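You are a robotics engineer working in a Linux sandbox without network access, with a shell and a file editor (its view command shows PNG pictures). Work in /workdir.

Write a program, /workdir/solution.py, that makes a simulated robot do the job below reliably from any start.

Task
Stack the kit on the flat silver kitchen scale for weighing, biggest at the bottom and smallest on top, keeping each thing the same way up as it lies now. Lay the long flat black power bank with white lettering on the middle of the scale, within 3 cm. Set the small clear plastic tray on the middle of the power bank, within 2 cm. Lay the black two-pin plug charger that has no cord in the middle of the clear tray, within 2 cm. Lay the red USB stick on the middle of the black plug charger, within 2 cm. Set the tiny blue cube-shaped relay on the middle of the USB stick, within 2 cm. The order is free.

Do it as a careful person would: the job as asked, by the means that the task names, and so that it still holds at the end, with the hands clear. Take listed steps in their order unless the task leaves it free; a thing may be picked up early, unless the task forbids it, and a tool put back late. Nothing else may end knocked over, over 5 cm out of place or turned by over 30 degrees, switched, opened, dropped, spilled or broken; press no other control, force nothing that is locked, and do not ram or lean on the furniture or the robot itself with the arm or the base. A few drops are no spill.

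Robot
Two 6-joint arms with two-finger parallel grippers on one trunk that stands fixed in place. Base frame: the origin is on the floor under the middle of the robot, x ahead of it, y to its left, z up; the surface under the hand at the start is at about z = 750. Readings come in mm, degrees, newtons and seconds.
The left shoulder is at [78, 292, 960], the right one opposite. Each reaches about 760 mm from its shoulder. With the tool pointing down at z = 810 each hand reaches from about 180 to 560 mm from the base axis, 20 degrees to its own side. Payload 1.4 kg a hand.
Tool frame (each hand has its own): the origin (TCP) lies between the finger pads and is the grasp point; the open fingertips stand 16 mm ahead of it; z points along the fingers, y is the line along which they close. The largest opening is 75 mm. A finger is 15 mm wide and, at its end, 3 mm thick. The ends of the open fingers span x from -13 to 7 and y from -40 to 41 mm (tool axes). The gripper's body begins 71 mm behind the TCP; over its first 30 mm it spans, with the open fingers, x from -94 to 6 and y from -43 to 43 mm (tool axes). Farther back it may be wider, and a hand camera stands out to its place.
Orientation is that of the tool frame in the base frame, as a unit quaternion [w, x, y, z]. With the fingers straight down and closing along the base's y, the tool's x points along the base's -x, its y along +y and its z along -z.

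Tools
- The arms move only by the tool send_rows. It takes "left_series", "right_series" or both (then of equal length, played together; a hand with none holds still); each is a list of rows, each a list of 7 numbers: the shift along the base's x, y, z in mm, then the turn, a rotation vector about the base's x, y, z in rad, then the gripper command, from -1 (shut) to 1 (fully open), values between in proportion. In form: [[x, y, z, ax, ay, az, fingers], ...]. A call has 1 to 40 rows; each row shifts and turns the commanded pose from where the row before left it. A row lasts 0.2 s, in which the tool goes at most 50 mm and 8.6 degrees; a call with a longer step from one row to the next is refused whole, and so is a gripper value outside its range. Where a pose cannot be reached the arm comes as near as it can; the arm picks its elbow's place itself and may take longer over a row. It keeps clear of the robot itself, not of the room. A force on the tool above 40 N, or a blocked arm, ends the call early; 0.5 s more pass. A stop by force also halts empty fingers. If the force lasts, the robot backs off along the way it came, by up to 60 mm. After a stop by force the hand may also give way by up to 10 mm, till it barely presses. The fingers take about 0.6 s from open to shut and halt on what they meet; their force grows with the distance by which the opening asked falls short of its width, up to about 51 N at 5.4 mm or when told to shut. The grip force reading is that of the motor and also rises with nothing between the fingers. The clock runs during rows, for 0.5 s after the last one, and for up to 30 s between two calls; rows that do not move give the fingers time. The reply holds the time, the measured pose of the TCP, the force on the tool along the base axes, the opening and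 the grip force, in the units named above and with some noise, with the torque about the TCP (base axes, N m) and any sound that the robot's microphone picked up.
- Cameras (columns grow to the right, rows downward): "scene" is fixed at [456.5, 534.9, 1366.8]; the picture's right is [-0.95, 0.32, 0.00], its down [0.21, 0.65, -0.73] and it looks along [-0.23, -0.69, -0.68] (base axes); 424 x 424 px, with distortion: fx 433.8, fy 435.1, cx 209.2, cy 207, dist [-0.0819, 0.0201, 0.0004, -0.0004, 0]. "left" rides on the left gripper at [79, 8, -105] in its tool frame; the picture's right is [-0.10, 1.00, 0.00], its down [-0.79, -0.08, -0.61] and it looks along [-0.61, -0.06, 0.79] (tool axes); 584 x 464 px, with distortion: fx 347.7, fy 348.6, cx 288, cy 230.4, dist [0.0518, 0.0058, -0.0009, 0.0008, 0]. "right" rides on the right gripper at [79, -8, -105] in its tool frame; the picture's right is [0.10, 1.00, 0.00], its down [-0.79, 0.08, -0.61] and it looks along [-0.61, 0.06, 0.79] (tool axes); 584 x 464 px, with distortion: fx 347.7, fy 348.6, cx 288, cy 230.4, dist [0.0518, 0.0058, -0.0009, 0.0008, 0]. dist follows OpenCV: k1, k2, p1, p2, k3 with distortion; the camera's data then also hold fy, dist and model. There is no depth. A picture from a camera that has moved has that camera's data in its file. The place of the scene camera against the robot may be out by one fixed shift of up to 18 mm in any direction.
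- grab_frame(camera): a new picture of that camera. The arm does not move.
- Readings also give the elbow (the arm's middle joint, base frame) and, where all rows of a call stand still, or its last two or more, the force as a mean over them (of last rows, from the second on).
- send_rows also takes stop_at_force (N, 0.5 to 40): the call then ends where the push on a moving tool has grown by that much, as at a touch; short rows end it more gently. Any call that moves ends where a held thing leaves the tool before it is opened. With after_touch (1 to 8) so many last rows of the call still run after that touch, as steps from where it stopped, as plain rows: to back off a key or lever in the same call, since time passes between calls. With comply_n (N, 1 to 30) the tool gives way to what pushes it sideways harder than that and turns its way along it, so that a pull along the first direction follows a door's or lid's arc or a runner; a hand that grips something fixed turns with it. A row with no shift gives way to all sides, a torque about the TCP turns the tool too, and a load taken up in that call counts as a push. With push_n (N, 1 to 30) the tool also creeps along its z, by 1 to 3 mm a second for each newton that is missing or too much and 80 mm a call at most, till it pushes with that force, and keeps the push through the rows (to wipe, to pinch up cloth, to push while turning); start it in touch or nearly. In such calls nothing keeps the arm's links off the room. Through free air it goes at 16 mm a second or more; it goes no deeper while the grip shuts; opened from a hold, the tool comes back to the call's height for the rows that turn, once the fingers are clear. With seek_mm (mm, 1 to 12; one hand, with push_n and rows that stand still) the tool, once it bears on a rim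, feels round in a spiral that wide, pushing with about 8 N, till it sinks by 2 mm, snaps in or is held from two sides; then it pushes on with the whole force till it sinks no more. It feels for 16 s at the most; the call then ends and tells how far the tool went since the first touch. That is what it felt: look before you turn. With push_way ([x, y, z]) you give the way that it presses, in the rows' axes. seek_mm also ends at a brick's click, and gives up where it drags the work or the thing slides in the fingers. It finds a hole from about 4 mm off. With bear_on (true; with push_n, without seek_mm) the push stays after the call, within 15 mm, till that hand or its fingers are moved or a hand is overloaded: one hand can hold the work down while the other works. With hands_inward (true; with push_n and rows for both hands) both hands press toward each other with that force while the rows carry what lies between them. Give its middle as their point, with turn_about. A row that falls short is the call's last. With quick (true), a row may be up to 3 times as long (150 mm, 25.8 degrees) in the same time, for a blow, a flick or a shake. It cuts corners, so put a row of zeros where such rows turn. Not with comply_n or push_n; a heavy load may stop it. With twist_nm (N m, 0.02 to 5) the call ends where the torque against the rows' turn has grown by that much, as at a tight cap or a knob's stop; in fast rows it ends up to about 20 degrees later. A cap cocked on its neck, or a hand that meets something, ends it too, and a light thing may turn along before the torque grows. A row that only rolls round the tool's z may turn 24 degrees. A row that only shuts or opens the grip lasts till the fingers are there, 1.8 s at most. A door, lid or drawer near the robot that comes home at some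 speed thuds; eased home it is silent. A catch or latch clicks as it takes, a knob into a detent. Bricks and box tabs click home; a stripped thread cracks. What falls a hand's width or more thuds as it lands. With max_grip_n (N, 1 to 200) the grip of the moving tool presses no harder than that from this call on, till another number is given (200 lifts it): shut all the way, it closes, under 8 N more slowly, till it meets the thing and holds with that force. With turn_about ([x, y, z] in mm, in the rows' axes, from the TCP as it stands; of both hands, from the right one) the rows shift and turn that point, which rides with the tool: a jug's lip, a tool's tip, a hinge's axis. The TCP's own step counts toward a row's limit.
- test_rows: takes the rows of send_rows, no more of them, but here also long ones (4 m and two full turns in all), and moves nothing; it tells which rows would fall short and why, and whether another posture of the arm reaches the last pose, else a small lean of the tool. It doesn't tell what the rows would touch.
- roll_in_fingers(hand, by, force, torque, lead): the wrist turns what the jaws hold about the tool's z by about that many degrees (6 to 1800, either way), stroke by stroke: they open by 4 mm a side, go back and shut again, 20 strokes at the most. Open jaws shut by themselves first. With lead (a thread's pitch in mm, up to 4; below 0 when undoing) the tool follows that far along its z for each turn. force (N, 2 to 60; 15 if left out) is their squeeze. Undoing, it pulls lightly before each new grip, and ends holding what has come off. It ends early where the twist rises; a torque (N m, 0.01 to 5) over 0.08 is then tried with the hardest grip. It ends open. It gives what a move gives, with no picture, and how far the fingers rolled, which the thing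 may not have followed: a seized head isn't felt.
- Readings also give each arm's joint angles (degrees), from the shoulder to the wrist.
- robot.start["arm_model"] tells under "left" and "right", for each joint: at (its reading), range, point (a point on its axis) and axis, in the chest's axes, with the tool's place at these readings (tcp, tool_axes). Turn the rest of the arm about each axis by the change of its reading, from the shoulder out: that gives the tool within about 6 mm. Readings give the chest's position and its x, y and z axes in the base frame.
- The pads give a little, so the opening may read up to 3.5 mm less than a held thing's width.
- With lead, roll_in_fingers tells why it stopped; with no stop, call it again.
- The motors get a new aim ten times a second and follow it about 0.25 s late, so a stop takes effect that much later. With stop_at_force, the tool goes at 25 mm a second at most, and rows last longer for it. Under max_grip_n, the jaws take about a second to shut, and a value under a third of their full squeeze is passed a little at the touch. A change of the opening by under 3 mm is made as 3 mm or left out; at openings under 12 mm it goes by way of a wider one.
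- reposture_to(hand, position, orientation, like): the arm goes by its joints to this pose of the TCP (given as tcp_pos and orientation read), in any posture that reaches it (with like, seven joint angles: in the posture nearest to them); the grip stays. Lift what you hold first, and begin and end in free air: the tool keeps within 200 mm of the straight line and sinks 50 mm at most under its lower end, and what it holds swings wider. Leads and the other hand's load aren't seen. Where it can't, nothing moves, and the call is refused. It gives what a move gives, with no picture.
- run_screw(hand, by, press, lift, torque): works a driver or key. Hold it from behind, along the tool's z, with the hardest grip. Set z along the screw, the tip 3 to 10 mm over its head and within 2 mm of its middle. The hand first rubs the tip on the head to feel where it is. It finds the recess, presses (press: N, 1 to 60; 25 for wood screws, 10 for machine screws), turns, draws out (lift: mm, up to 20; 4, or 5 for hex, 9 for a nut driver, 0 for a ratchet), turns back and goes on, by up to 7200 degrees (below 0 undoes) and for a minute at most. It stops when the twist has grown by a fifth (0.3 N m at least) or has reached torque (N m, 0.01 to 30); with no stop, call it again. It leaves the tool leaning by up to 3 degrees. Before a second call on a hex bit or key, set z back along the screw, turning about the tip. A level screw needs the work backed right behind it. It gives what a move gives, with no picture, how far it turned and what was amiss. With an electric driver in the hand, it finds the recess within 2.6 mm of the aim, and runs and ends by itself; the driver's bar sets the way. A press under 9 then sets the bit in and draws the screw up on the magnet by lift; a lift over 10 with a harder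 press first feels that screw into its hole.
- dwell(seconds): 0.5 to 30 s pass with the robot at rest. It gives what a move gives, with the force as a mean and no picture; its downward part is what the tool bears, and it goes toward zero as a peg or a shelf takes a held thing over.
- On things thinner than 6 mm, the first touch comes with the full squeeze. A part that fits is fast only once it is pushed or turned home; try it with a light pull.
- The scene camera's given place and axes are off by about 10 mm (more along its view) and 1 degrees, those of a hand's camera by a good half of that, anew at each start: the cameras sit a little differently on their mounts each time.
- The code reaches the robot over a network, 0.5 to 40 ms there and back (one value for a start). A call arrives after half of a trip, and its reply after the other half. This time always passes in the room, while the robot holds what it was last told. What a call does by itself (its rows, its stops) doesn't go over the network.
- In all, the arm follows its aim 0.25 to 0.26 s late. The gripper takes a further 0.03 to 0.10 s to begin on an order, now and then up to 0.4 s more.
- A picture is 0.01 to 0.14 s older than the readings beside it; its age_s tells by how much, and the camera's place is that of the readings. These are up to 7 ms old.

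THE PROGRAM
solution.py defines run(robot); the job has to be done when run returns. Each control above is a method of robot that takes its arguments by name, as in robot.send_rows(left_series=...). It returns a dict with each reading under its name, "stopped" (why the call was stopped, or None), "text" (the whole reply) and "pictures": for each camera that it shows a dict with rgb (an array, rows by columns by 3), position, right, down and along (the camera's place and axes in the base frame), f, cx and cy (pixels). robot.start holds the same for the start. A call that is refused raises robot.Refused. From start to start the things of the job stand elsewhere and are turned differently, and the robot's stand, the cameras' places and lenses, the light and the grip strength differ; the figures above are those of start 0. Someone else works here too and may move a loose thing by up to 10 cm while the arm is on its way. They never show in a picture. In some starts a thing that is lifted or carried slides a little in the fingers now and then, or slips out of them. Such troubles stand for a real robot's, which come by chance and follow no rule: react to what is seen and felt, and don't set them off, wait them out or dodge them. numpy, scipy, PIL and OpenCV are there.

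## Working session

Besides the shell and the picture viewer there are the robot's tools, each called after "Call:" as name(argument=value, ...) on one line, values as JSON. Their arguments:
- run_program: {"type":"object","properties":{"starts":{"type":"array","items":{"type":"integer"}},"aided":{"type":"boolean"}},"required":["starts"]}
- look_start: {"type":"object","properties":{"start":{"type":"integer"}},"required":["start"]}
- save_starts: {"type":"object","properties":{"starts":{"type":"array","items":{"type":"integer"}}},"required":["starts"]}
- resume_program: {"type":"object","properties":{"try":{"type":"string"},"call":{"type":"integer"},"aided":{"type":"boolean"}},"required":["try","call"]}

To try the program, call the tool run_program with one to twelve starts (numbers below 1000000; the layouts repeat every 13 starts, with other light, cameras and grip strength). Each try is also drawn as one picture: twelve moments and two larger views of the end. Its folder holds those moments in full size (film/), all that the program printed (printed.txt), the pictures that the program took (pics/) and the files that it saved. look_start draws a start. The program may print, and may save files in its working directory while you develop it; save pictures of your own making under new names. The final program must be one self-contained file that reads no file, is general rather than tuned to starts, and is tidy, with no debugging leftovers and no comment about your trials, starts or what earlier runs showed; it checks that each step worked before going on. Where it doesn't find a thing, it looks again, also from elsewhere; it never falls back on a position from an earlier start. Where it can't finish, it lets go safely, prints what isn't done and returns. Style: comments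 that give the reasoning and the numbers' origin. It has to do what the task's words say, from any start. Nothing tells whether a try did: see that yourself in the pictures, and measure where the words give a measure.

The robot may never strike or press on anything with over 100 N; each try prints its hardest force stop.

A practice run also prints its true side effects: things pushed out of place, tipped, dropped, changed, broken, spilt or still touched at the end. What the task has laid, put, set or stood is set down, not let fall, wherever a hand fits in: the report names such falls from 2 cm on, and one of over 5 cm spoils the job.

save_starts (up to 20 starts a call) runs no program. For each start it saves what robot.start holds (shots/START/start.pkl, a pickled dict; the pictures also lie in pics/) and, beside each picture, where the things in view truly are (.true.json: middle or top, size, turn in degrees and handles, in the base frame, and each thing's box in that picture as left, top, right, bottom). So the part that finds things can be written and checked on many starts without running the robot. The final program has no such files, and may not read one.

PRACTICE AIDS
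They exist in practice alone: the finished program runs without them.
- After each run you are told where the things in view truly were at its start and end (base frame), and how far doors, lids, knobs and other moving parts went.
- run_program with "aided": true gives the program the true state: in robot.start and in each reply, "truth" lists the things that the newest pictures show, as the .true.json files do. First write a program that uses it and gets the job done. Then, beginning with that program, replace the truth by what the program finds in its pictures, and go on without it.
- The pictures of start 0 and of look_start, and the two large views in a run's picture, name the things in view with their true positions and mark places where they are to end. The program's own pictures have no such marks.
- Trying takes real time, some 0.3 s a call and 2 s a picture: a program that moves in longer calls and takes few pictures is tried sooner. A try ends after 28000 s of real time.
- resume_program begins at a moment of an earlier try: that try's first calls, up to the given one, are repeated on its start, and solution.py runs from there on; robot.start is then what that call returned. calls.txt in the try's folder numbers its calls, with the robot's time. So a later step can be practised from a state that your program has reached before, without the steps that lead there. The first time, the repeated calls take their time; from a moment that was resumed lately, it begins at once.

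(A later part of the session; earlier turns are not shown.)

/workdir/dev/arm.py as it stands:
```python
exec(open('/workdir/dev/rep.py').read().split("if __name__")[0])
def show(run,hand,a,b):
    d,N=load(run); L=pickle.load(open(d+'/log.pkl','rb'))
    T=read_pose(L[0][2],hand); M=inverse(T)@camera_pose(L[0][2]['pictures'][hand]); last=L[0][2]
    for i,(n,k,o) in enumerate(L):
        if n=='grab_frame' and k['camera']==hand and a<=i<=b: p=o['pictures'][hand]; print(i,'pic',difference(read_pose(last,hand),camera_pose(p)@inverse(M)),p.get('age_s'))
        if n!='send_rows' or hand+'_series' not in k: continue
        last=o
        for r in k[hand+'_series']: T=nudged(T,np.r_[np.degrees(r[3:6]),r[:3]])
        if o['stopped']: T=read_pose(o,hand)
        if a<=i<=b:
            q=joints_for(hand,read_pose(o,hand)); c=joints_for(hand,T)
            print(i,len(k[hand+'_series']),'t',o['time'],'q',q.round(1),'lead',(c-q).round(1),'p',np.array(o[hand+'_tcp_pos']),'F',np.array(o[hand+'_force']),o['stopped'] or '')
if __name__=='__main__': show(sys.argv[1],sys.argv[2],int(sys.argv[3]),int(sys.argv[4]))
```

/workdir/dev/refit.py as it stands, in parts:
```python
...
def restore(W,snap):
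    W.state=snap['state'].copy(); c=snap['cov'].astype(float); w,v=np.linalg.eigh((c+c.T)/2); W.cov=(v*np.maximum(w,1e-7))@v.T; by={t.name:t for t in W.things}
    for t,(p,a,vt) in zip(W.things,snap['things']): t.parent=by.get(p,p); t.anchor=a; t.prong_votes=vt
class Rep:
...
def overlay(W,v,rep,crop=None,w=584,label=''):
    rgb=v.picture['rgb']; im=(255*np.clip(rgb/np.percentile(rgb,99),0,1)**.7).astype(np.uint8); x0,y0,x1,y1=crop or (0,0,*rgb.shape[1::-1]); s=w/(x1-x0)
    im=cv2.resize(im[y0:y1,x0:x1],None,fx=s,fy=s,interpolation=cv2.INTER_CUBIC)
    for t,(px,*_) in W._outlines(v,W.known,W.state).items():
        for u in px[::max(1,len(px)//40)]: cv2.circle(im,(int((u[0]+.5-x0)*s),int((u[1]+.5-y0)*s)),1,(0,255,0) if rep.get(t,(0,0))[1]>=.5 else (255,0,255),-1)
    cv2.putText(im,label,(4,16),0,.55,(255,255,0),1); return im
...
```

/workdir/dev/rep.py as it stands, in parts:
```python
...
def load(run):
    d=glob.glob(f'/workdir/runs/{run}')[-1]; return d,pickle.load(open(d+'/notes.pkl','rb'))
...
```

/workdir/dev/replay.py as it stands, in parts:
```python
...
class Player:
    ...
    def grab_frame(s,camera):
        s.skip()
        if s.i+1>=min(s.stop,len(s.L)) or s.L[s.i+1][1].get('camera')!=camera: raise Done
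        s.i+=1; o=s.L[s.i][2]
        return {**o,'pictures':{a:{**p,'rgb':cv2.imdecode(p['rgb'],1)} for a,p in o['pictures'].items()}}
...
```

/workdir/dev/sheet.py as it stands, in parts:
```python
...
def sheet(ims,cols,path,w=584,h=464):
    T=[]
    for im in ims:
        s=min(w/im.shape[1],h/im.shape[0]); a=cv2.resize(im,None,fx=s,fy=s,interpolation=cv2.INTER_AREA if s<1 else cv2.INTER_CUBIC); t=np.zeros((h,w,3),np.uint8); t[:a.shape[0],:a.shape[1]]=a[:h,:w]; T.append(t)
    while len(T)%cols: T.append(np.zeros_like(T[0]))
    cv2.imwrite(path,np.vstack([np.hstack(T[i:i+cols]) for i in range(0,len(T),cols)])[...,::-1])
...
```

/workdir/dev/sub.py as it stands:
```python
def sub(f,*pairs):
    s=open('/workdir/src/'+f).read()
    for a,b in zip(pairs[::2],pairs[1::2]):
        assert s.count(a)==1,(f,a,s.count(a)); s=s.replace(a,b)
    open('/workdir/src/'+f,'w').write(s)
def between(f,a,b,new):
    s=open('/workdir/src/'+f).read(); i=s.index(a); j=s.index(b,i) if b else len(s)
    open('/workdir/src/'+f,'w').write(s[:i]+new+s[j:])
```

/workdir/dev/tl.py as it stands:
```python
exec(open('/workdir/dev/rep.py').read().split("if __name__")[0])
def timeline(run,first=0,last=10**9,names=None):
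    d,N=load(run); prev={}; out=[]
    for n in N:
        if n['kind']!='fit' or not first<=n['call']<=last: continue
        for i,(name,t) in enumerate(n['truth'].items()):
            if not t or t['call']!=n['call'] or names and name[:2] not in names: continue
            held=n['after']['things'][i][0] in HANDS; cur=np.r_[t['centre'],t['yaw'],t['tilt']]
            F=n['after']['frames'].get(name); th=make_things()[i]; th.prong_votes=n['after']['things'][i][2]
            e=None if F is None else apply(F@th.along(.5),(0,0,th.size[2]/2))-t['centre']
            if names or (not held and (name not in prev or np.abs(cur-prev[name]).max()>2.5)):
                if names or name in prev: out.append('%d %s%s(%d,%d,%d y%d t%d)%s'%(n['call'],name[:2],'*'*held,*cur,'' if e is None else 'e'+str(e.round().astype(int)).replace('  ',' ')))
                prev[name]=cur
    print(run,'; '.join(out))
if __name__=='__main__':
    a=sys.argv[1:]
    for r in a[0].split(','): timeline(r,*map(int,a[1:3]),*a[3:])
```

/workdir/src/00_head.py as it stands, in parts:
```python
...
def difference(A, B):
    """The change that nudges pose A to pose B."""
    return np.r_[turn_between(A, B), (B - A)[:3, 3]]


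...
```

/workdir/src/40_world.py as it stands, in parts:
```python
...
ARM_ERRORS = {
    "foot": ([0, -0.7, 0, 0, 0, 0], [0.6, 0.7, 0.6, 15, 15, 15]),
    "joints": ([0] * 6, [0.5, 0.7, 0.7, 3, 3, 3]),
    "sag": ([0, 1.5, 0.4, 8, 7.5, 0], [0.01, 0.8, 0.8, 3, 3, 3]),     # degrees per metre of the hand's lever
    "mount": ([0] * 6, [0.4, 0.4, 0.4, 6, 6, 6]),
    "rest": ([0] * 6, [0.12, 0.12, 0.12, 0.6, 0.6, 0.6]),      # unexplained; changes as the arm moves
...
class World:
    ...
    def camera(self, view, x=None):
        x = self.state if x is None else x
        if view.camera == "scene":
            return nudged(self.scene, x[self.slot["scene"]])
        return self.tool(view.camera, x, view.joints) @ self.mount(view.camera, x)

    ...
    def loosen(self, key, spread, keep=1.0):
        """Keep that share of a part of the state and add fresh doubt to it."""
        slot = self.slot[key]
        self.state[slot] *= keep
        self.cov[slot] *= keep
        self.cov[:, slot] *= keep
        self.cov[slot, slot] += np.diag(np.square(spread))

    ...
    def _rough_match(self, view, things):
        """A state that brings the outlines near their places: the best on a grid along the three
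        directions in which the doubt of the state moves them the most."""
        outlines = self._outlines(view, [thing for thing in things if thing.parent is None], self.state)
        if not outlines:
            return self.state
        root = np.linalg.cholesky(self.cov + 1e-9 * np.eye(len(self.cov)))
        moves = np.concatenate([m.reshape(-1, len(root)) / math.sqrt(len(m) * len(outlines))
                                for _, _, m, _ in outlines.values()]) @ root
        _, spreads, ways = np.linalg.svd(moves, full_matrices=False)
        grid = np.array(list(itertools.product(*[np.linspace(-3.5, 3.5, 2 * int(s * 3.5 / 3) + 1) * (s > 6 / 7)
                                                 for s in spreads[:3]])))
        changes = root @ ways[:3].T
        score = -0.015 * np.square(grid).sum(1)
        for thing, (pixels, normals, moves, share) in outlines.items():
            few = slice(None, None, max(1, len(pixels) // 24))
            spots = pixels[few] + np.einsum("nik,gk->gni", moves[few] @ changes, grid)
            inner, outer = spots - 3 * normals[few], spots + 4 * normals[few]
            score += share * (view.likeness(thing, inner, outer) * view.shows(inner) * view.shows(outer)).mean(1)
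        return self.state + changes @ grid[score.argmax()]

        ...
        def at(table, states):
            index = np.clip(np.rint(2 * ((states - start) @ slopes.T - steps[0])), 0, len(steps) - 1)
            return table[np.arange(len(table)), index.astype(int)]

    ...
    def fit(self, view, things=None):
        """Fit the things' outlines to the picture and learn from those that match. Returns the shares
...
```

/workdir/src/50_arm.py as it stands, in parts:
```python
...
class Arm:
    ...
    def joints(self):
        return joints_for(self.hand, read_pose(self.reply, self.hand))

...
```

```bash
cd /workdir && export OMP_NUM_THREADS=1 && python dev/rep.py 010_start6 30 75 && python dev/arm.py 010_start6 right 30 52 && python dev/tl.py 010_start6 30 60 ki po cl
```

```text
== 010_start6s4:1.1 [32 po0/6] TROUBLE(32 the power bank is not where it was) w75.0 w75.0 [37 ] [39 US6/7] adopt-po 
39 PLAN po r t12 l0 ->ki(445,-202) [42 po0/5 cl0/3] TROUBLE(42 the power bank is not where it was) [44 pl2/9 US2/9] adopt-pl adopt-US adopt-po-NO [46 pl4/3 US0/9] adopt-US adopt-po 
46 PLAN po r t12 l0 ->ki(445,-203) [48 po4/6] adopt-po w75.0 s8:10.8 [59 po9/7] s6:0.9 [67 po9/6] s8:1.6 
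41 21 t 96.3 q [32.2 64.5 33.5 66.1  4.2 37.8] lead [ 0.2  1.7 -0.8  0.8  0.4  0.4] p [511.5   1.1 857.1] F [-12.1  -8.6  -1.6] 
42 pic [-0.1   0.01 -0.07  0.12 -0.16 -0.46] 0.027
43 9 t 99.6 q [32.3 36.9 63.7 63.9 -2.5  4.4] lead [ 0.3 -0.7  0.6 -0.4 -0.2 -0.2] p [436.9 -49.1 941.9] F [7.1 4.5 1.7] 
44 pic [-0.05 -0.01 -0.    0.66 -0.53 -0.83] 0.028
45 14 t 105.5 q [ 11.2  44.1  52.3  76.  -25.8 -76.2] lead [-0.2  0.2  0.5 -0.5 -0.3 -0.2] p [ 519.8 -173.7  940.5] F [-4.4 -0.1 -1.3] 
46 pic [ 0.08 -0.07 -0.08  1.61  1.15 -0.09] 0.032
47 20 t 111.6 q [31.7 66.8 33.3 66.6  4.2 37.7] lead [ 0.3 -0.9  0.5 -0.4  0.6  0.5] p [508.6  -5.5 837. ] F [10.2  4.8  1.5] 
48 pic [-0.05 -0.05 -0.07 -0.08 -0.32 -0.4 ] 0.044
49 3 t 113.9 q [31.8 66.7 33.4 66.5  4.2 37.7] lead [ 0.3 -0.9  0.4 -0.3  0.6  0.5] p [508.5  -5.5 837. ] F [9.2 4.6 0. ] 
50 8 t 116.0 q [32.5 69.4 36.2 59.5  4.7 38.1] lead [ 0.2  0.2  0.9 -0.8  0.2  0.4] p [515.3   5.8 802.2] F [-8.1 -5.2  0.2] 
51 3 t 117.1 q [32.5 70.  36.5 59.1  4.7 38.2] lead [-0.  -0.3  0.2 -0.3 -0.2  0.1] p [514.5   4.8 795.2] F [3.3 1.1 0.5] 
52 3 t 118.2 q [32.4 69.4 36.4 59.5  4.4 38.2] lead [ 0.1 -1.1  0.2 -0.3 -0.   0.1] p [515.2   5.1 801.4] F [-2.1 -1.6 -0.6] Traceback (most recent call last):
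  File "/workdir/dev/tl.py", line 17, in <module>
    for r in a[0].split(','): timeline(r,*map(int,a[1:3]),*a[3:])
                              ~~~~~~~~^^^^^^^^^^^^^^^^^^^^^^^^^^^
TypeError: timeline() takes from 1 to 4 positional arguments but 6 were given
```

```bash
cd /workdir && export OMP_NUM_THREADS=1 && python dev/rep.py p 010_start6 "[38,40,42,44,48,50]" "cols=3,w=500" 2>&1 | tail -3; python - <<'E'
import pickle
L=pickle.load(open('/workdir/runs/010_start6/log.pkl','rb'))
print([(i,n) for i,(n,k,o) in enumerate(L) if n=='grab_frame' and 25<i<60])
print(L[41][2]['text'])
E
```

```text
    f=F[c]; v=View(f['cam'],f['p'],None); rgb=f['p']['rgb']; im=(255*np.clip(rgb/np.percentile(rgb,99),0,1)**.7).astype(np.uint8); x0,y0,x1,y1=crop or (0,0,*rgb.shape[1::-1]); s=w/(x1-x0)
      ~^^^
KeyError: 38
[(32, 'grab_frame'), (37, 'grab_frame'), (39, 'grab_frame'), (42, 'grab_frame'), (44, 'grab_frame'), (46, 'grab_frame'), (48, 'grab_frame'), (59, 'grab_frame')]
time: 96.3
left_tcp_pos: [214.7, 358.2, 1031.7]
left_orientation: [0.093, -0.008, 0.996, 0.003]
left_force: [0.9, -1.4, -1.6]
left_wrist_torque: [0.07, -0.04, 0.08]
left_grip_width: 75.0
left_finger_force: 0.0
left_joint angles: [-18.9, -21.9, 0.0, 109.2, 82.4, 87.0, -17.8]
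left_elbow: [-14.3, 275.1, 1204.8]
right_tcp_pos: [511.5, 1.1, 857.1]
right_orientation: [0.134, 0.054, 0.988, 0.05]
right_force: [-12.1, -8.6, -1.6]
right_wrist_torque: [0.07, -0.06, 0.03]
right_grip_width: 75.0
right_finger_force: 0.0
right_joint angles: [32.2, 64.9, 0.0, 32.8, 66.5, 94.3, 37.8]
right_elbow: [279.0, -162.0, 1072.2]
right joints allow a turn about the tool's z of: [80.0, -20.0]
chest position: [-0.0, -0.0, 960.0]
chest axes: [[1.0, 0.0, 0.0], [0.0, 1.0, 0.0], [0.0, 0.0, 1.0]]
```

```bash
cd /workdir && export OMP_NUM_THREADS=1 && python dev/rep.py 010_start6 0 50; python dev/rep.py p 010_start6 "[32,37,39,42,44,48]" "cols=3,w=500" 2>&1 | tail -3; python dev/tl.py 010_start6 0 60 "po cl ki"
```

```text
== 010_start6adopt-ki adopt-po adopt-cl adopt-pl adopt-US adopt-re [7 ] [9 ] [11 ] [13 ] [16 ] [18 cl4/3] [20 ] [22 ] adopt-pl adopt-re 
23 PLAN po l t12 l0 ->(470,0) [25 po9/5] w75.0 s4:1.1 [32 po0/6] TROUBLE(32 the power bank is not where it was) w75.0 w75.0 [37 ] [39 US6/7] adopt-po 
39 PLAN po r t12 l0 ->ki(445,-202) [42 po0/5 cl0/3] TROUBLE(42 the power bank is not where it was) [44 pl2/9 US2/9] adopt-pl adopt-US adopt-po-NO [46 pl4/3 US0/9] adopt-US adopt-po 
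46 PLAN po r t12 l0 ->ki(445,-203) [48 po4/6] adopt-po w75.0 
010_start6 7 ki(451,-206,759 y7 t0)e[-5 3 0]; 7 po(517,69,758 y-90 t0)e[-4 3 0]; 7 cl(557,197,762 y-90 t0)e[-4 4 0]; 9 ki(451,-206,759 y7 t0)e[-4 4 0]; 9 po(517,69,758 y-90 t0)e[-3 4 0]; 9 cl(557,197,762 y-90 t0)e[-3 5 0]; 11 ki(451,-206,759 y7 t0)e[-4 5 0]; 11 po(517,69,758 y-90 t0)e[-3 4 0]; 11 cl(557,197,762 y-90 t0)e[-3 5 0]; 13 ki(451,-206,759 y7 t0)e[-4 4 0]; 13 po(517,69,758 y-90 t0)e[-4 4 0]; 13 cl(557,197,762 y-90 t0)e[-4 4 0]; 16 ki(451,-206,759 y7 t0)e[-5 4 0]; 16 po(517,69,758 y-90 t0)e[-4 4 0]; 16 cl(557,197,762 y-90 t0)e[-4 5 0]; 18 ki(451,-206,759 y7 t0)e[-5 4 0]; 18 po(517,69,758 y-90 t0)e[-4 4 0]; 18 cl(557,197,762 y-90 t0)e[-4 5 0]; 20 ki(451,-206,759 y7 t0)e[-6 4 0]; 20 po(517,69,758 y-90 t0)e[-4 4 0]; 20 cl(557,197,762 y-90 t0)e[-4 5 0]; 22 ki(451,-206,759 y7 t0)e[-5 3 0]; 22 po(517,69,758 y-90 t0)e[-4 4 0]; 22 cl(557,197,762 y-90 t0)e[-4 4 0]; 25 ki(451,-206,759 y7 t0)e[-5 3 0]; 25 po(517,69,758 y-90 t0)e[-4 4 0]; 25 cl(557,197,762 y-90 t0)e[-4 4 0]; 32 ki(451,-206,759 y7 t0)e[-5 3 0]; 32 po(515,-13,758 y-91 t0)e[-2 86 0]; 32 cl(557,197,762 y-90 t0)e[-4 4 0]; 37 ki(451,-206,759 y7 t0)e[-5 3 0]; 37 po(515,-13,758 y-91 t0); 37 cl(557,197,762 y-90 t0)e[-4 4 0]; 39 ki(451,-206,759 y7 t0)e[-5 3 0]; 39 po(515,-13,758 y-91 t0); 39 cl(557,197,762 y-90 t0)e[-4 4 0]; 42 ki(451,-206,759 y7 t0)e[-5 3 0]; 42 po(515,-13,758 y-91 t0)e[-5 3 0]; 42 cl(557,197,762 y-90 t0)e[-4 4 0]; 44 ki(451,-206,759 y7 t0)e[-5 3 0]; 44 po(515,-13,758 y-91 t0); 44 cl(557,197,762 y-90 t0)e[-4 4 0]; 46 ki(451,-206,759 y7 t0)e[-6 3 0]; 46 po(515,-13,758 y-91 t0); 46 cl(557,197,762 y-90 t0)e[-4 4 0]; 48 ki(451,-206,759 y7 t0)e[-6 3 0]; 48 po(515,-13,758 y-91 t0)e[-4 2 0]; 48 cl(557,197,762 y-90 t0)e[-4 4 0]; 59 ki(451,-206,759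 y7 t0)e[-6 3 0]; 59 po(515,-13,758 y-91 t0)e[-2 9 0]; 59 cl(557,197,762 y-90 t0)e[-4 3 0]
```

View /workdir/view/s.png

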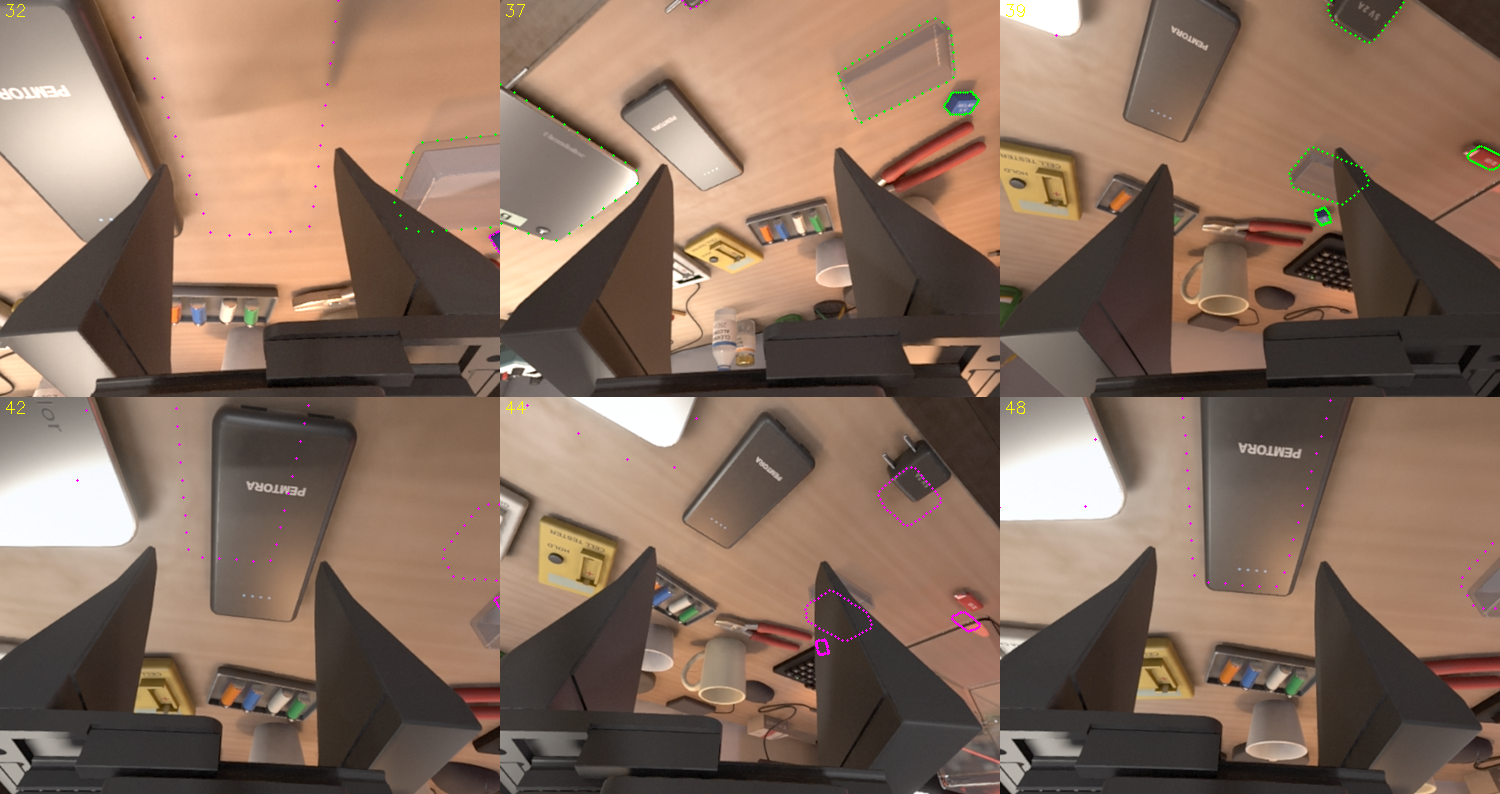

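```bash
cd /workdir && export OMP_NUM_THREADS=1 && cat > /tmp/a.py <<'E'
exec(open('/workdir/dev/refit.py').read().split("if __name__")[0])
R=Rep('010_start6'); W=R.W
for n in R.N:
    if n['kind']=='fit' and n['cam']=='right' and n['call']<70:
        print(n['call'],{k[:2]:np.round(v,2).tolist() for k,v in n['report'].items()})
        for w in ('before','after'):
            x=n[w]['state']; print('  ',w[0],*[x[W.slot['right',p]].round(1) for p in ARM_ERRORS])
E
python /tmp/a.py; python dev/arm.py 010_start6 right 0 24
```

```text
3 6 t 5.8 q [52.6 14.9 80.4 75.7 11.8 51.8] lead [ 0.2 -1.1  0.7 -0.6  0.4  0.1] p [ 272.2  -23.  1007.1] F [ 1.2  1.2 -0.7] 
4 17 t 9.7 q [-30.8 -18.9 107.7  82.3  -4.9 -30.8] lead [-0.8 -0.3  0.5 -0.1 -0.6 -0.5] p [ 209.2 -398.2 1030.2] F [ 2.6 -0.8  1.9] 
15 14 t 33.7 q [29.2 19.3 79.9 76.   0.7  9.5] lead [ 0.2  0.8 -0.9  0.2  0.3  0.1] p [ 350.7 -131.4  986.2] F [-7.4 -4.8 -3.3] 
16 pic [-0.09 -0.06 -0.08  0.81 -0.41 -0.39] 0.053
17 13 t 37.7 q [ 26.1  20.8  77.1  76.7  -8.3 -53.4] lead [-0.2  0.4 -0.5  0.1 -0.1 -0.4] p [ 389.6 -150.6  987.7] F [-3.1 -0.8 -1.1] 
18 pic [ 0.05 -0.09  0.    1.81  0.59 -0.08] 0.038
19 25 t 43.9 q [30.7 22.  74.9 82.5 10.1 85.4] lead [ 0.1  0.5 -0.4  0.1  0.2  0.4] p [ 370.1 -100.3  989.5] F [-4.2 -2.8 -2.4] 
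20 pic [ 0.04  0.09 -0.05 -1.03  0.55 -0.25] 0.046
21 12 t 47.1 q [-5.9  7.  94.4 78.2 -0.  -6. ] lead [ 0.  -0.7  0.4 -0.3 -0.3  0.1] p [ 320.6 -331.5  991.4] F [2.7 0.6 1.1] 
22 pic [ 0.01  0.01 -0.07 -0.1  -0.18  0.01] 0.037
23 8 t 49.5 q [-31.4 -18.5 107.3  82.5  -5.3 -31.2] lead [-0.1 -0.5  0.4  0.  -0.2  0.2] p [ 209.7 -399.7 1030.8] F [ 3.  -1.4  2.8] Traceback (most recent call last):
  File "/tmp/a.py", line 1, in <module>
    exec(open('/workdir/dev/refit.py').read().split("if __name__")[0])
    ~~~~^^^^^^^^^^^^^^^^^^^^^^^^^^^^^^^^^^^^^^^^^^^^^^^^^^^^^^^^^^^^^^
  File "<string>", line 1
    exec(open('/workdir/dev/rep.py').read().split("
                                                  ^
SyntaxError: unterminated string literal (detected at line 1)
```

```bash
cd /workdir && export OMP_NUM_THREADS=1 && cat > dev/R.py <<'E'
exec(open('/workdir/dev/refit.py').read().rsplit("if __name__=='__main__':",1)[0])
E
sed -i "1s#.*#exec(open('/workdir/dev/R.py').read())#" /tmp/a.py; python /tmp/a.py
```

```text
16 {'ki': [0.79, 0.94], 'po': [0.36, 1.0], 'pl': [1.0, 0.96], 'US': [0.75, 0.88]}
   b [-0.  -0.7  0.  -0.2  0.2 -0.5] [ 0.  0.  0.  0. -0.  0.] [0.  1.5 0.4 8.  7.5 0. ] [ 0.1  0.2  0.  -3.   3.2  1.7] [ 0.  0.  0. -0.  0. -0.]
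   a [-0.1 -0.5  0.2 12.5  7.4  1. ] [ 0.1  0.2  0.1  3.7  1.9 -4. ] [0.  1.6 0.5 8.  7.5 0. ] [ 0.1  0.2 -0.  -3.   3.1  1.7] [-0.  0.  0.  0. -0.  0.]
18 {'ki': [0.29, 0.92], 'po': [0.49, 0.97], 'cl': [0.32, 0.46], 'pl': [1.0, 0.93]}
   b [-0.1 -0.5  0.2 12.5  7.4  1. ] [ 0.1  0.2  0.1  3.7  1.9 -4. ] [0.  1.6 0.5 8.  7.5 0. ] [ 0.1  0.2 -0.  -3.   3.1  1.7] [-0.  0.  0.  0. -0.  0.]
   a [-0.2 -0.8  0.2 13.3  8.1 -0.8] [ 0.1  0.1  0.2  3.8  1.6 -4.4] [0.  1.5 0.5 7.7 7.7 0. ] [ 0.2  0.2  0.1 -3.1  3.4  1.7] [ 0.  -0.   0.2 -0.   0.7 -0.1]
20 {'ki': [0.96, 0.95]}
   b [-0.2 -0.8  0.2 13.3  8.1 -0.8] [ 0.1  0.1  0.2  3.8  1.6 -4.4] [0.  1.5 0.5 7.7 7.7 0. ] [ 0.2  0.2  0.1 -3.1  3.4  1.7] [ 0. -0.  0. -0.  0. -0.]
   a [-0.3 -0.9  0.2 13.4  7.9 -0.7] [ 0.1  0.1  0.2  3.8  1.6 -4.3] [0.  1.5 0.5 7.7 7.7 0. ] [ 0.2  0.2  0.1 -3.1  3.4  1.7] [-0.  -0.  -0.1  0.1  0.2  0.2]
22 {'ki': [0.83, 0.94], 'po': [0.38, 1.0]}
   b [-0.3 -0.9  0.2 13.4  7.9 -0.7] [ 0.1  0.1  0.2  3.8  1.6 -4.3] [0.  1.5 0.5 7.7 7.7 0. ] [ 0.2  0.2  0.1 -3.1  3.4  1.7] [-0. -0. -0.  0.  0.  0.]
   a [-0.1 -0.7  0.  13.8 10.6 -3.1] [ 0.  -0.3  0.3  4.2  2.  -4.6] [0.  1.3 0.5 7.5 7.7 0. ] [ 0.2  0.2  0.1 -3.1  3.3  1.7] [-0.   0.  -0.  -0.1  0.1 -0.1]
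42 {'po': [0.57, 0.05], 'cl': [0.35, 0.0]}
   b [-0.1 -0.7  0.  13.6 10.9 -3.1] [ 0.  -0.3  0.3  4.2  2.  -4.5] [0.  1.3 0.5 7.4 7.7 0. ] [ 0.2  0.2  0.1 -3.1  3.3  1.7] [-0.  0. -0. -0.  0. -0.]
   a [-0.1 -0.7  0.  13.6 10.9 -3.1] [ 0.  -0.3  0.3  4.2  2.  -4.5] [0.  1.3 0.5 7.4 7.7 0. ] [ 0.2  0.2  0.1 -3.1  3.3  1.7] [-0.  0. -0. -0.  0. -0.]
44 {'ki': [0.11, 0.12], 'pl': [1.0, 0.22], 'US': [1.0, 0.25]}
   b [-0.1 -0.7  0.  13.6 10.9 -3.1] [ 0.  -0.3  0.3  4.2  2.  -4.5] [0.  1.3 0.5 7.4 7.7 0. ] [ 0.2  0.2  0.1 -3.1  3.3  1.7] [-0.  0. -0. -0.  0. -0.]
   a [-0.1 -0.7  0.  13.6 10.9 -3.1] [ 0.  -0.3  0.3  4.2  2.  -4.5] [0.  1.3 0.5 7.4 7.7 0. ] [ 0.2  0.2  0.1 -3.1  3.3  1.7] [-0.  0. -0. -0.  0. -0.]
46 {'ki': [0.18, 0.99], 'cl': [1.0, 0.88], 'pl': [0.36, 0.41], 'US': [1.0, 0.07], 're': [0.75, 0.98]}
   b [-0.  -0.6  0.1 14.3 10.6 -3.7] [ 0.  -0.4  0.3  4.3  1.9 -4.4] [0.  0.8 0.4 7.1 7.6 0. ] [ 0.2  0.2  0.1 -3.1  3.3  1.7] [ 0.  0. -0.  0. -0.  0.]
   a [ 0.1 -0.6  0.2 14.3  9.9 -3.7] [ 0.1 -0.3  0.3  4.3  2.1 -4.3] [ 0.   1.   0.4  6.8  7.4 -0. ] [ 0.2  0.2  0.1 -3.1  3.3  1.7] [ 0.  -0.   0.1 -0.   0.3 -0.2]
48 {'ki': [0.06, 0.39], 'po': [0.67, 0.49], 'cl': [0.2, 0.46]}
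   b [ 0.1 -0.6  0.2 14.2  9.9 -3.7] [ 0.1 -0.3  0.3  4.3  2.1 -4.3] [ 0.   1.1  0.4  6.7  7.3 -0. ] [ 0.2  0.2  0.1 -3.1  3.4  1.7] [ 0. -0.  0. -0.  0. -0.]
   a [ 0.1 -0.6  0.2 14.2  9.9 -3.7] [ 0.1 -0.3  0.3  4.3  2.1 -4.3] [ 0.   1.1  0.4  6.7  7.3 -0. ] [ 0.2  0.2  0.1 -3.1  3.4  1.7] [ 0. -0.  0. -0.  0. -0.]
59 {'po': [0.72, 0.98], 'cl': [0.07, 0.45]}
   b [ 0.1 -0.7  0.1 13.7  9.8 -1.5] [ 0.1 -0.3  0.4  4.   2.  -4.4] [ 0.   2.   0.4  5.8  6.6 -0. ] [ 0.2  0.2  0.1 -3.   3.4  1.8] [-0.  -0.   0.   0.   0.  -0.5]
   a [ 0.1 -0.7  0.1 13.6 10.3 -8.4] [ 0.1 -0.5 -0.9  5.5  2.  -4.4] [ 0.   2.2 -0.   6.4  6.7 -0. ] [ 0.2  0.2  0.1 -3.   3.5  1.8] [-0.  -0.   0.   0.6  1.  -0.2]
67 {'po': [0.68, 0.97]}
   b [ 0.1 -0.7  0.1 13.6 10.3 -8.4] [ 0.1 -0.5 -0.9  5.5  2.  -4.4] [ 0.   2.2 -0.   6.4  6.7 -0. ] [ 0.2  0.2  0.1 -3.   3.5  1.8] [-0.  -0.   0.   0.4  0.8 -0.1]
   a [  0.1  -0.7   0.1  13.6  10.4 -11.1] [ 0.1 -0.5 -1.3  6.   2.  -4.4] [ 0.   2.1 -0.2  6.5  6.9 -0. ] [ 0.2  0.2  0.1 -3.1  3.5  1.8] [-0.  -0.   0.   0.8  1.4  0.5]
```

```bash
cd /workdir && export OMP_NUM_THREADS=1 && cat > /tmp/a.py <<'E'
exec(open('/workdir/dev/R.py').read())
R=Rep('010_start6'); W=R.W; ims=[]
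ref=[n for n in R.N if n['kind']=='fit' and n['call']==42][0]['before']
for c in (42,44,46,48,59,67):
    n,v=R.at(c); restore(W,ref)
    W.loosen(('right','joints'),[1,2,2,5,5,5]); W.loosen(('right','rest'),ARM_ERRORS['rest'][1])
    x0=W.state.copy(); C0=W.camera(v)
    rep=W.fit(v)
    print(c,v.joints.round(1),{k.name[:2]:np.round(x,2).tolist() for k,x in rep.items()})
    print('   dq',(W.state-x0)[W.slot['right','joints']].round(1),'sd',np.sqrt(np.diag(W.cov))[W.slot['right','joints']].round(1),'cam',difference(C0,W.camera(v)).round(1))
    ims.append(overlay(W,v,rep,w=500,label=str(c)))
sheet(ims,3,'/workdir/view/s.png',500,max(i.shape[0] for i in ims))
E
python /tmp/a.py
```

```text
Traceback (most recent call last):
  File "/tmp/a.py", line 8, in <module>
    rep=W.fit(v)
  File "<string>", line 643, in fit
  File "<string>", line 586, in _rough_match
  File "<string>", line 272, in likeness
  File "<string>", line 241, in sample
cv2.error: OpenCV(4.12.0) /io/opencv/modules/imgproc/src/imgwarp.cpp:1713: error: (-215:Assertion failed) dst.cols < SHRT_MAX && dst.rows < SHRT_MAX && src.cols < SHRT_MAX && src.rows < SHRT_MAX in function 'remap'
```

View /workdir/view/s.png

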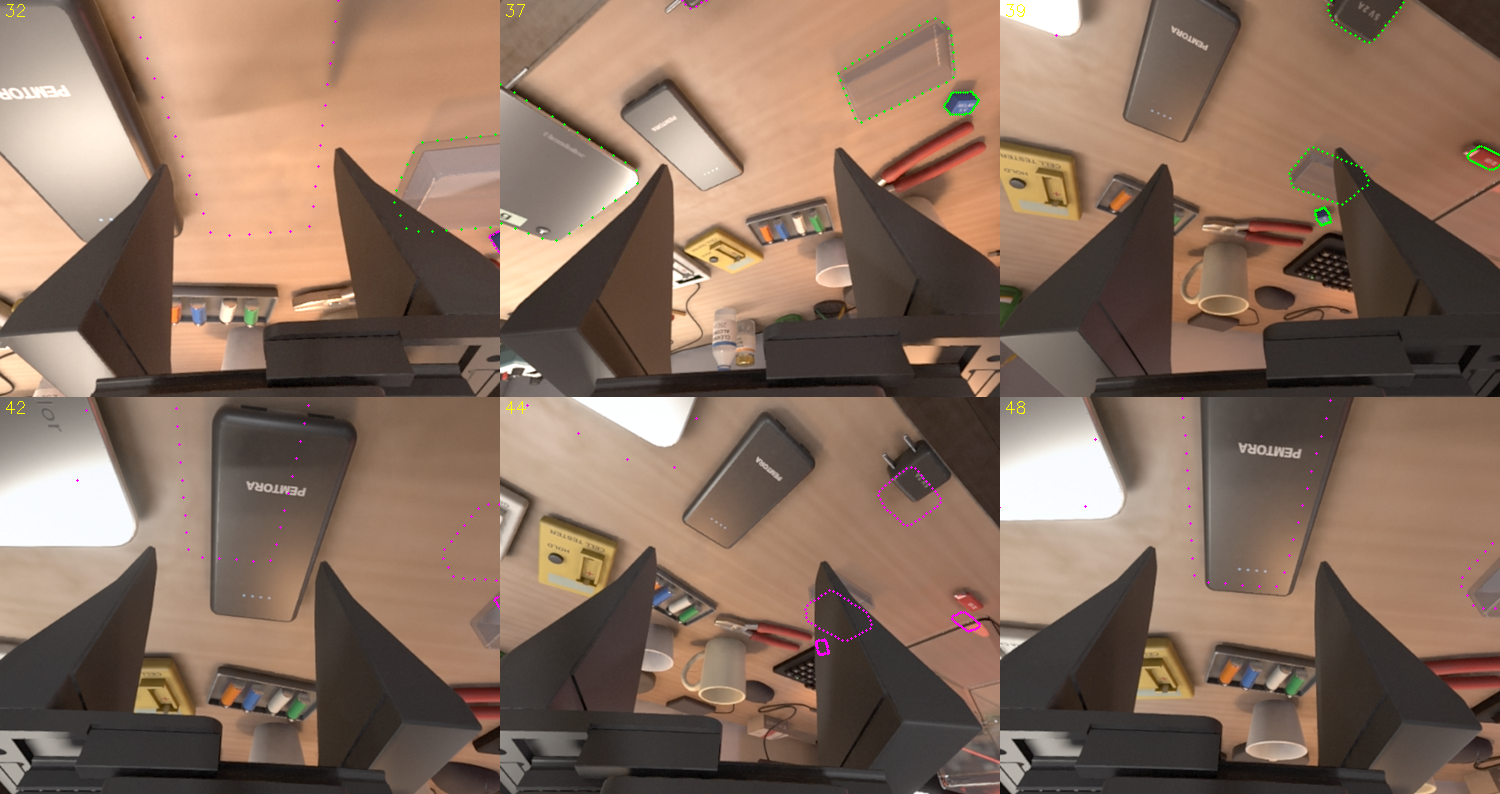

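```bash
cd /workdir && export OMP_NUM_THREADS=1 && python - <<'E'
exec(open('/workdir/dev/sub.py').read())
sub('src/40_world.py','''        grid = np.array(list(itertools.product(*[np.linspace(-3.5, 3.5, 2 * int(s * 3.5 / 3) + 1) * (s > 6 / 7)
                                                 for s in spreads[:3]])))''','''        halves = np.minimum(spreads[:3] * 3.5 / 3, (24, 24, 12)).astype(int)     # steps of some 3 pixels
        grid = np.array(list(itertools.product(*[np.linspace(-3.5, 3.5, 2 * n + 1) * (n > 0) for n in halves])))''')
E
python /tmp/a.py; python - <<'E'
import pickle
L=pickle.load(open('/workdir/runs/010_start6/log.pkl','rb'))
for i in (41,42,43,44,45,46,47,48):
    n,k,o=L[i]; print(i,n,o.get('time'),list(o.keys())[:3] if n=='grab_frame' else '', o['text'][:100].replace('\n',' ') if n=='grab_frame' else '')
import numpy as np; np.set_printoptions(precision=2,suppress=True,linewidth=200)
print(np.array(L[41][1]['right_series'])[-6:]); print(np.array(L[43][1]['right_series'])); 
E
```

```text
41 send_rows 96.3  
42 grab_frame None ['stopped', 'text', 'taken'] taken
43 send_rows 99.6  
44 grab_frame None ['stopped', 'text', 'taken'] taken
45 send_rows 105.5  
46 grab_frame None ['stopped', 'text', 'taken'] taken
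47 send_rows 111.6  
48 grab_frame None ['stopped', 'text', 'taken'] taken
[[ 16.8   21.9  -10.3    0.01  -0.01  -0.01   1.  ]
 [ 16.8   21.8  -10.4    0.01  -0.01  -0.01   1.  ]
 [ 16.8   21.7  -10.3    0.01  -0.01  -0.01   1.  ]
 [ 11.6   14.7   -6.7    0.01  -0.01  -0.     1.  ]
 [  5.2    7.1   -3.6    0.    -0.    -0.     1.  ]
 [  0.     0.     0.     0.     0.     0.     1.  ]]
[[ -1.4   -0.7   17.6    0.02  -0.02   0.04   1.  ]
 [ -8.2   -5.5    9.6   -0.01  -0.     0.07   1.  ]
 [-12.3   -8.1   14.5   -0.01  -0.     0.1    1.  ]
 [-12.4   -7.9   14.5   -0.01  -0.     0.1    1.  ]
 [-12.5   -7.7   14.6   -0.01  -0.01   0.1    1.  ]
 [-14.    -8.7   14.4   -0.01  -0.     0.1    1.  ]
 [ -8.1   -5.5    9.8   -0.    -0.01   0.07   1.  ]
 [ -4.1   -2.8    4.8   -0.    -0.     0.03   1.  ]
 [  0.     0.     0.     0.     0.     0.     1.  ]]Traceback (most recent call last):
  File "<stdin>", line 2, in <module>
  File "<string>", line 2, in sub
FileNotFoundError: [Errno 2] No such file or directory: '/workdir/src/src/40_world.py'
Traceback (most recent call last):
  File "/tmp/a.py", line 8, in <module>
    rep=W.fit(v)
  File "<string>", line 643, in fit
  File "<string>", line 586, in _rough_match
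  File "<string>", line 272, in likeness
  File "<string>", line 241, in sample
cv2.error: OpenCV(4.12.0) /io/opencv/modules/imgproc/src/imgwarp.cpp:1713: error: (-215:Assertion failed) dst.cols < SHRT_MAX && dst.rows < SHRT_MAX && src.cols < SHRT_MAX && src.rows < SHRT_MAX in function 'remap'
```

```bash
cd /workdir && export OMP_NUM_THREADS=1 && cat dev/sub.py && python - <<'E'
exec(open('/workdir/dev/sub.py').read())
sub('40_world.py','''        grid = np.array(list(itertools.product(*[np.linspace(-3.5, 3.5, 2 * int(s * 3.5 / 3) + 1) * (s > 6 / 7)
                                                 for s in spreads[:3]])))''','''        halves = np.minimum(spreads[:3] * 3.5 / 3, (24, 24, 12)).astype(int)     # steps of some 3 pixels
        grid = np.array(list(itertools.product(*[np.linspace(-3.5, 3.5, 2 * n + 1) * (n > 0) for n in halves])))''')
E
python /tmp/a.py
```

```text
def sub(f,*pairs):
    s=open('/workdir/src/'+f).read()
    for a,b in zip(pairs[::2],pairs[1::2]):
        assert s.count(a)==1,(f,a,s.count(a)); s=s.replace(a,b)
    open('/workdir/src/'+f,'w').write(s)
def between(f,a,b,new):
    s=open('/workdir/src/'+f).read(); i=s.index(a); j=s.index(b,i) if b else len(s)
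    open('/workdir/src/'+f,'w').write(s[:i]+new+s[j:])
42 [32.2 64.5 33.5 66.1  4.2 37.8] {'ki': [0.16, 0.75], 'po': [1.0, 0.48], 'cl': [0.19, 0.87]}
   dq [0.1 0.7 1.4 6.9 0.6 0.8] sd [0.6 1.  1.8 1.4 0.6 0.8] cam [ -5.2   7.2  -0.8 -19.1 -10.5   0.5]
44 [32.3 36.9 63.7 63.9 -2.5  4.4] {'ki': [0.06, 0.98], 'po': [1.0, 0.96], 'cl': [0.28, 0.78], 'pl': [1.0, 0.98], 'US': [1.0, 0.79]}
   dq [-0.3 -0.2 -2.  -0.6 -0.  -0.4] sd [0.5 0.7 1.2 1.  0.4 0.4] cam [ 1.4 -2.3  0.1  6.7  1.4  6.3]
46 [ 11.2  44.1  52.3  76.  -25.8 -76.2] {'ki': [0.18, 0.98], 'po': [1.0, 0.98], 'cl': [1.0, 0.91], 'pl': [0.62, 0.96], 'US': [1.0, 0.82], 're': [0.75, 0.98]}
   dq [ 0.3 -0.2  0.1 -0.   0.1 -0. ] sd [0.5 0.7 1.2 1.  0.3 0.4] cam [-0.1 -0.1  0.3 -0.4  2.   0.9]
48 [31.7 66.8 33.3 66.6  4.2 37.7] {'ki': [0.08, 0.93], 'po': [0.68, 0.95], 'cl': [0.18, 0.84]}
   dq [-0.7 -1.   2.9 -1.1 -1.  -0.9] sd [0.5 0.9 1.6 1.1 0.4 0.4] cam [ 0.4  1.   0.3 -2.3 -7.9 -1. ]
59 [32.4 69.  39.6 57.6  4.4 38.2] {'po': [0.72, 0.99]}
   dq [ 0.  -0.3  1.1 -0.2  0.5 -0.2] sd [0.5 0.9 1.6 1.2 0.6 0.4] cam [-0.8  0.2  0.2 -2.4 -2.4 -1.2]
67 [32.3 69.3 41.7 54.8  4.4 38.1] {'po': [0.68, 0.99]}
   dq [ 0.  -0.4  1.  -0.3  0.4 -0.2] sd [0.5 0.9 1.5 1.2 0.6 0.4] cam [-0.5  0.1  0.2 -2.  -1.9 -0.1]
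```

View /workdir/view/s.png

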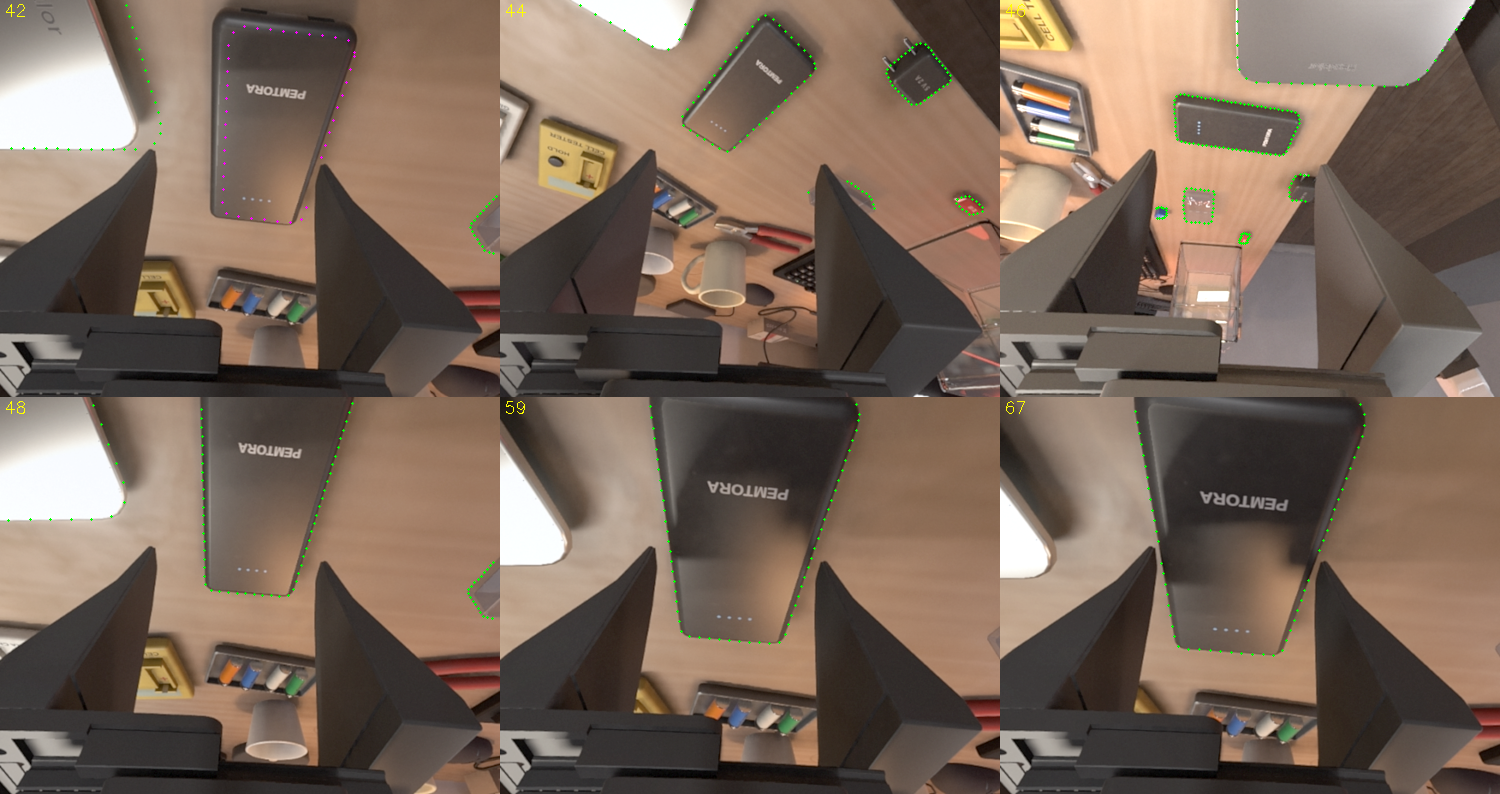

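```bash
cd /workdir && export OMP_NUM_THREADS=1 && python - <<'E'
import pickle
L=pickle.load(open('/workdir/runs/010_start6/log.pkl','rb'))
for i in (42,44,46,48):
    n,k,o=L[i]; print(i,[ (t['name'],t.get('box'),t.get('boxes')) for t in o['truth'] if t['name'] in('power bank',)], {a:b for a,b in o['pictures']['right'].items() if a not in('rgb','dist')})
print([t for t in L[42][2]['truth'] if t['name']=='power bank'])
E
sed -n 38,52p runs/010_start6/calls.txt; ls runs/010_start6/pics | head -40
```

```text
42 [('power bank', None, None)] {'position': array([407. ,  -4.6, 935.9]), 'right': array([-0.0012,  0.9962,  0.0875]), 'down': array([ 0.5951, -0.0697,  0.8006]), 'along': array([ 0.8037,  0.053 , -0.5927]), 'f': 347.7, 'cx': 288.0, 'cy': 230.4, 'fy': 348.6, 'model': 'radial', 'age_s': 0.027}
44 [('power bank', None, None)] {'position': array([ 352.1, -109.6, 1020.8]), 'right': array([-0.5625,  0.8259,  0.0376]), 'down': array([0.5107, 0.3113, 0.8014]), 'along': array([ 0.6503,  0.47  , -0.5969]), 'f': 347.7, 'cx': 288.0, 'cy': 230.4, 'fy': 348.6, 'model': 'radial', 'age_s': 0.028}
46 [('power bank', None, None)] {'position': array([ 523.8, -290.4,  998.4]), 'right': array([-0.9953, -0.0673, -0.0692]), 'down': array([-0.0914,  0.4273,  0.8995]), 'along': array([-0.0309,  0.9016, -0.4314]), 'f': 347.7, 'cx': 288.0, 'cy': 230.4, 'fy': 348.6, 'model': 'radial', 'age_s': 0.032}
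48 [('power bank', None, None)] {'position': array([406.9,  -8.8, 919.8]), 'right': array([0.0072, 0.998 , 0.063 ]), 'down': array([ 0.6241, -0.0536,  0.7795]), 'along': array([ 0.7813,  0.0337, -0.6233]), 'f': 347.7, 'cx': 288.0, 'cy': 230.4, 'fy': 348.6, 'model': 'radial', 'age_s': 0.044}
[{'name': 'power bank', 'centre': [515.0, -13.0, 758.0], 'size': [68.0, 140.0, 16.0], 'yaw': -91.0, 'tilt': 0, 'foot_top_z': [750.0, 766.0]}]
38 86.7 s send_rows
39 86.7 s grab_frame
40 91.5 s send_rows
41 96.3 s send_rows
42 96.3 s grab_frame
43 99.6 s send_rows
44 99.6 s grab_frame
45 105.5 s send_rows
46 105.6 s grab_frame
47 111.6 s send_rows
48 111.6 s grab_frame
49 113.9 s send_rows
50 116.0 s send_rows
51 117.1 s send_rows
52 118.2 s send_rows
000_left.json
000_left.png
000_right.json
000_right.png
000_scene.json
000_scene.png
006_scene.json
006_scene.png
009_left.json
009_left.png
011_left.json
011_left.png
014_left.json
014_left.png
016_left.json
016_left.png
020_right.json
020_right.png
023_right.json
023_right.png
026_right.json
026_right.png
028_right.json
028_right.png
033_left.json
033_left.png
041_left.json
041_left.png
047_left.json
047_left.png
050_left.json
050_left.png
054_right.json
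054_right.png
056_right.json
056_right.png
059_right.json
059_right.png
062_right.json
062_right.png
```

```bash
cd /workdir && cat > solution.py <<'E'
import cv2, numpy as np
def run(robot):
    ims=[]
    for i in range(6):
        p=robot.grab_frame(camera='right')['pictures']['right']; ims.append(p['rgb']); print(i,p['position'],p['age_s'])
        if i:
            r=robot.dwell(seconds=0.5); print('  ',r['time'],r['right_tcp_pos'],r['right_joint angles'])
    cv2.imwrite('six.png',cv2.resize(np.vstack([np.hstack(ims[:3]),np.hstack(ims[3:])])[...,::-1],None,fx=.75,fy=.75))
E
```

```text
(no output)
```

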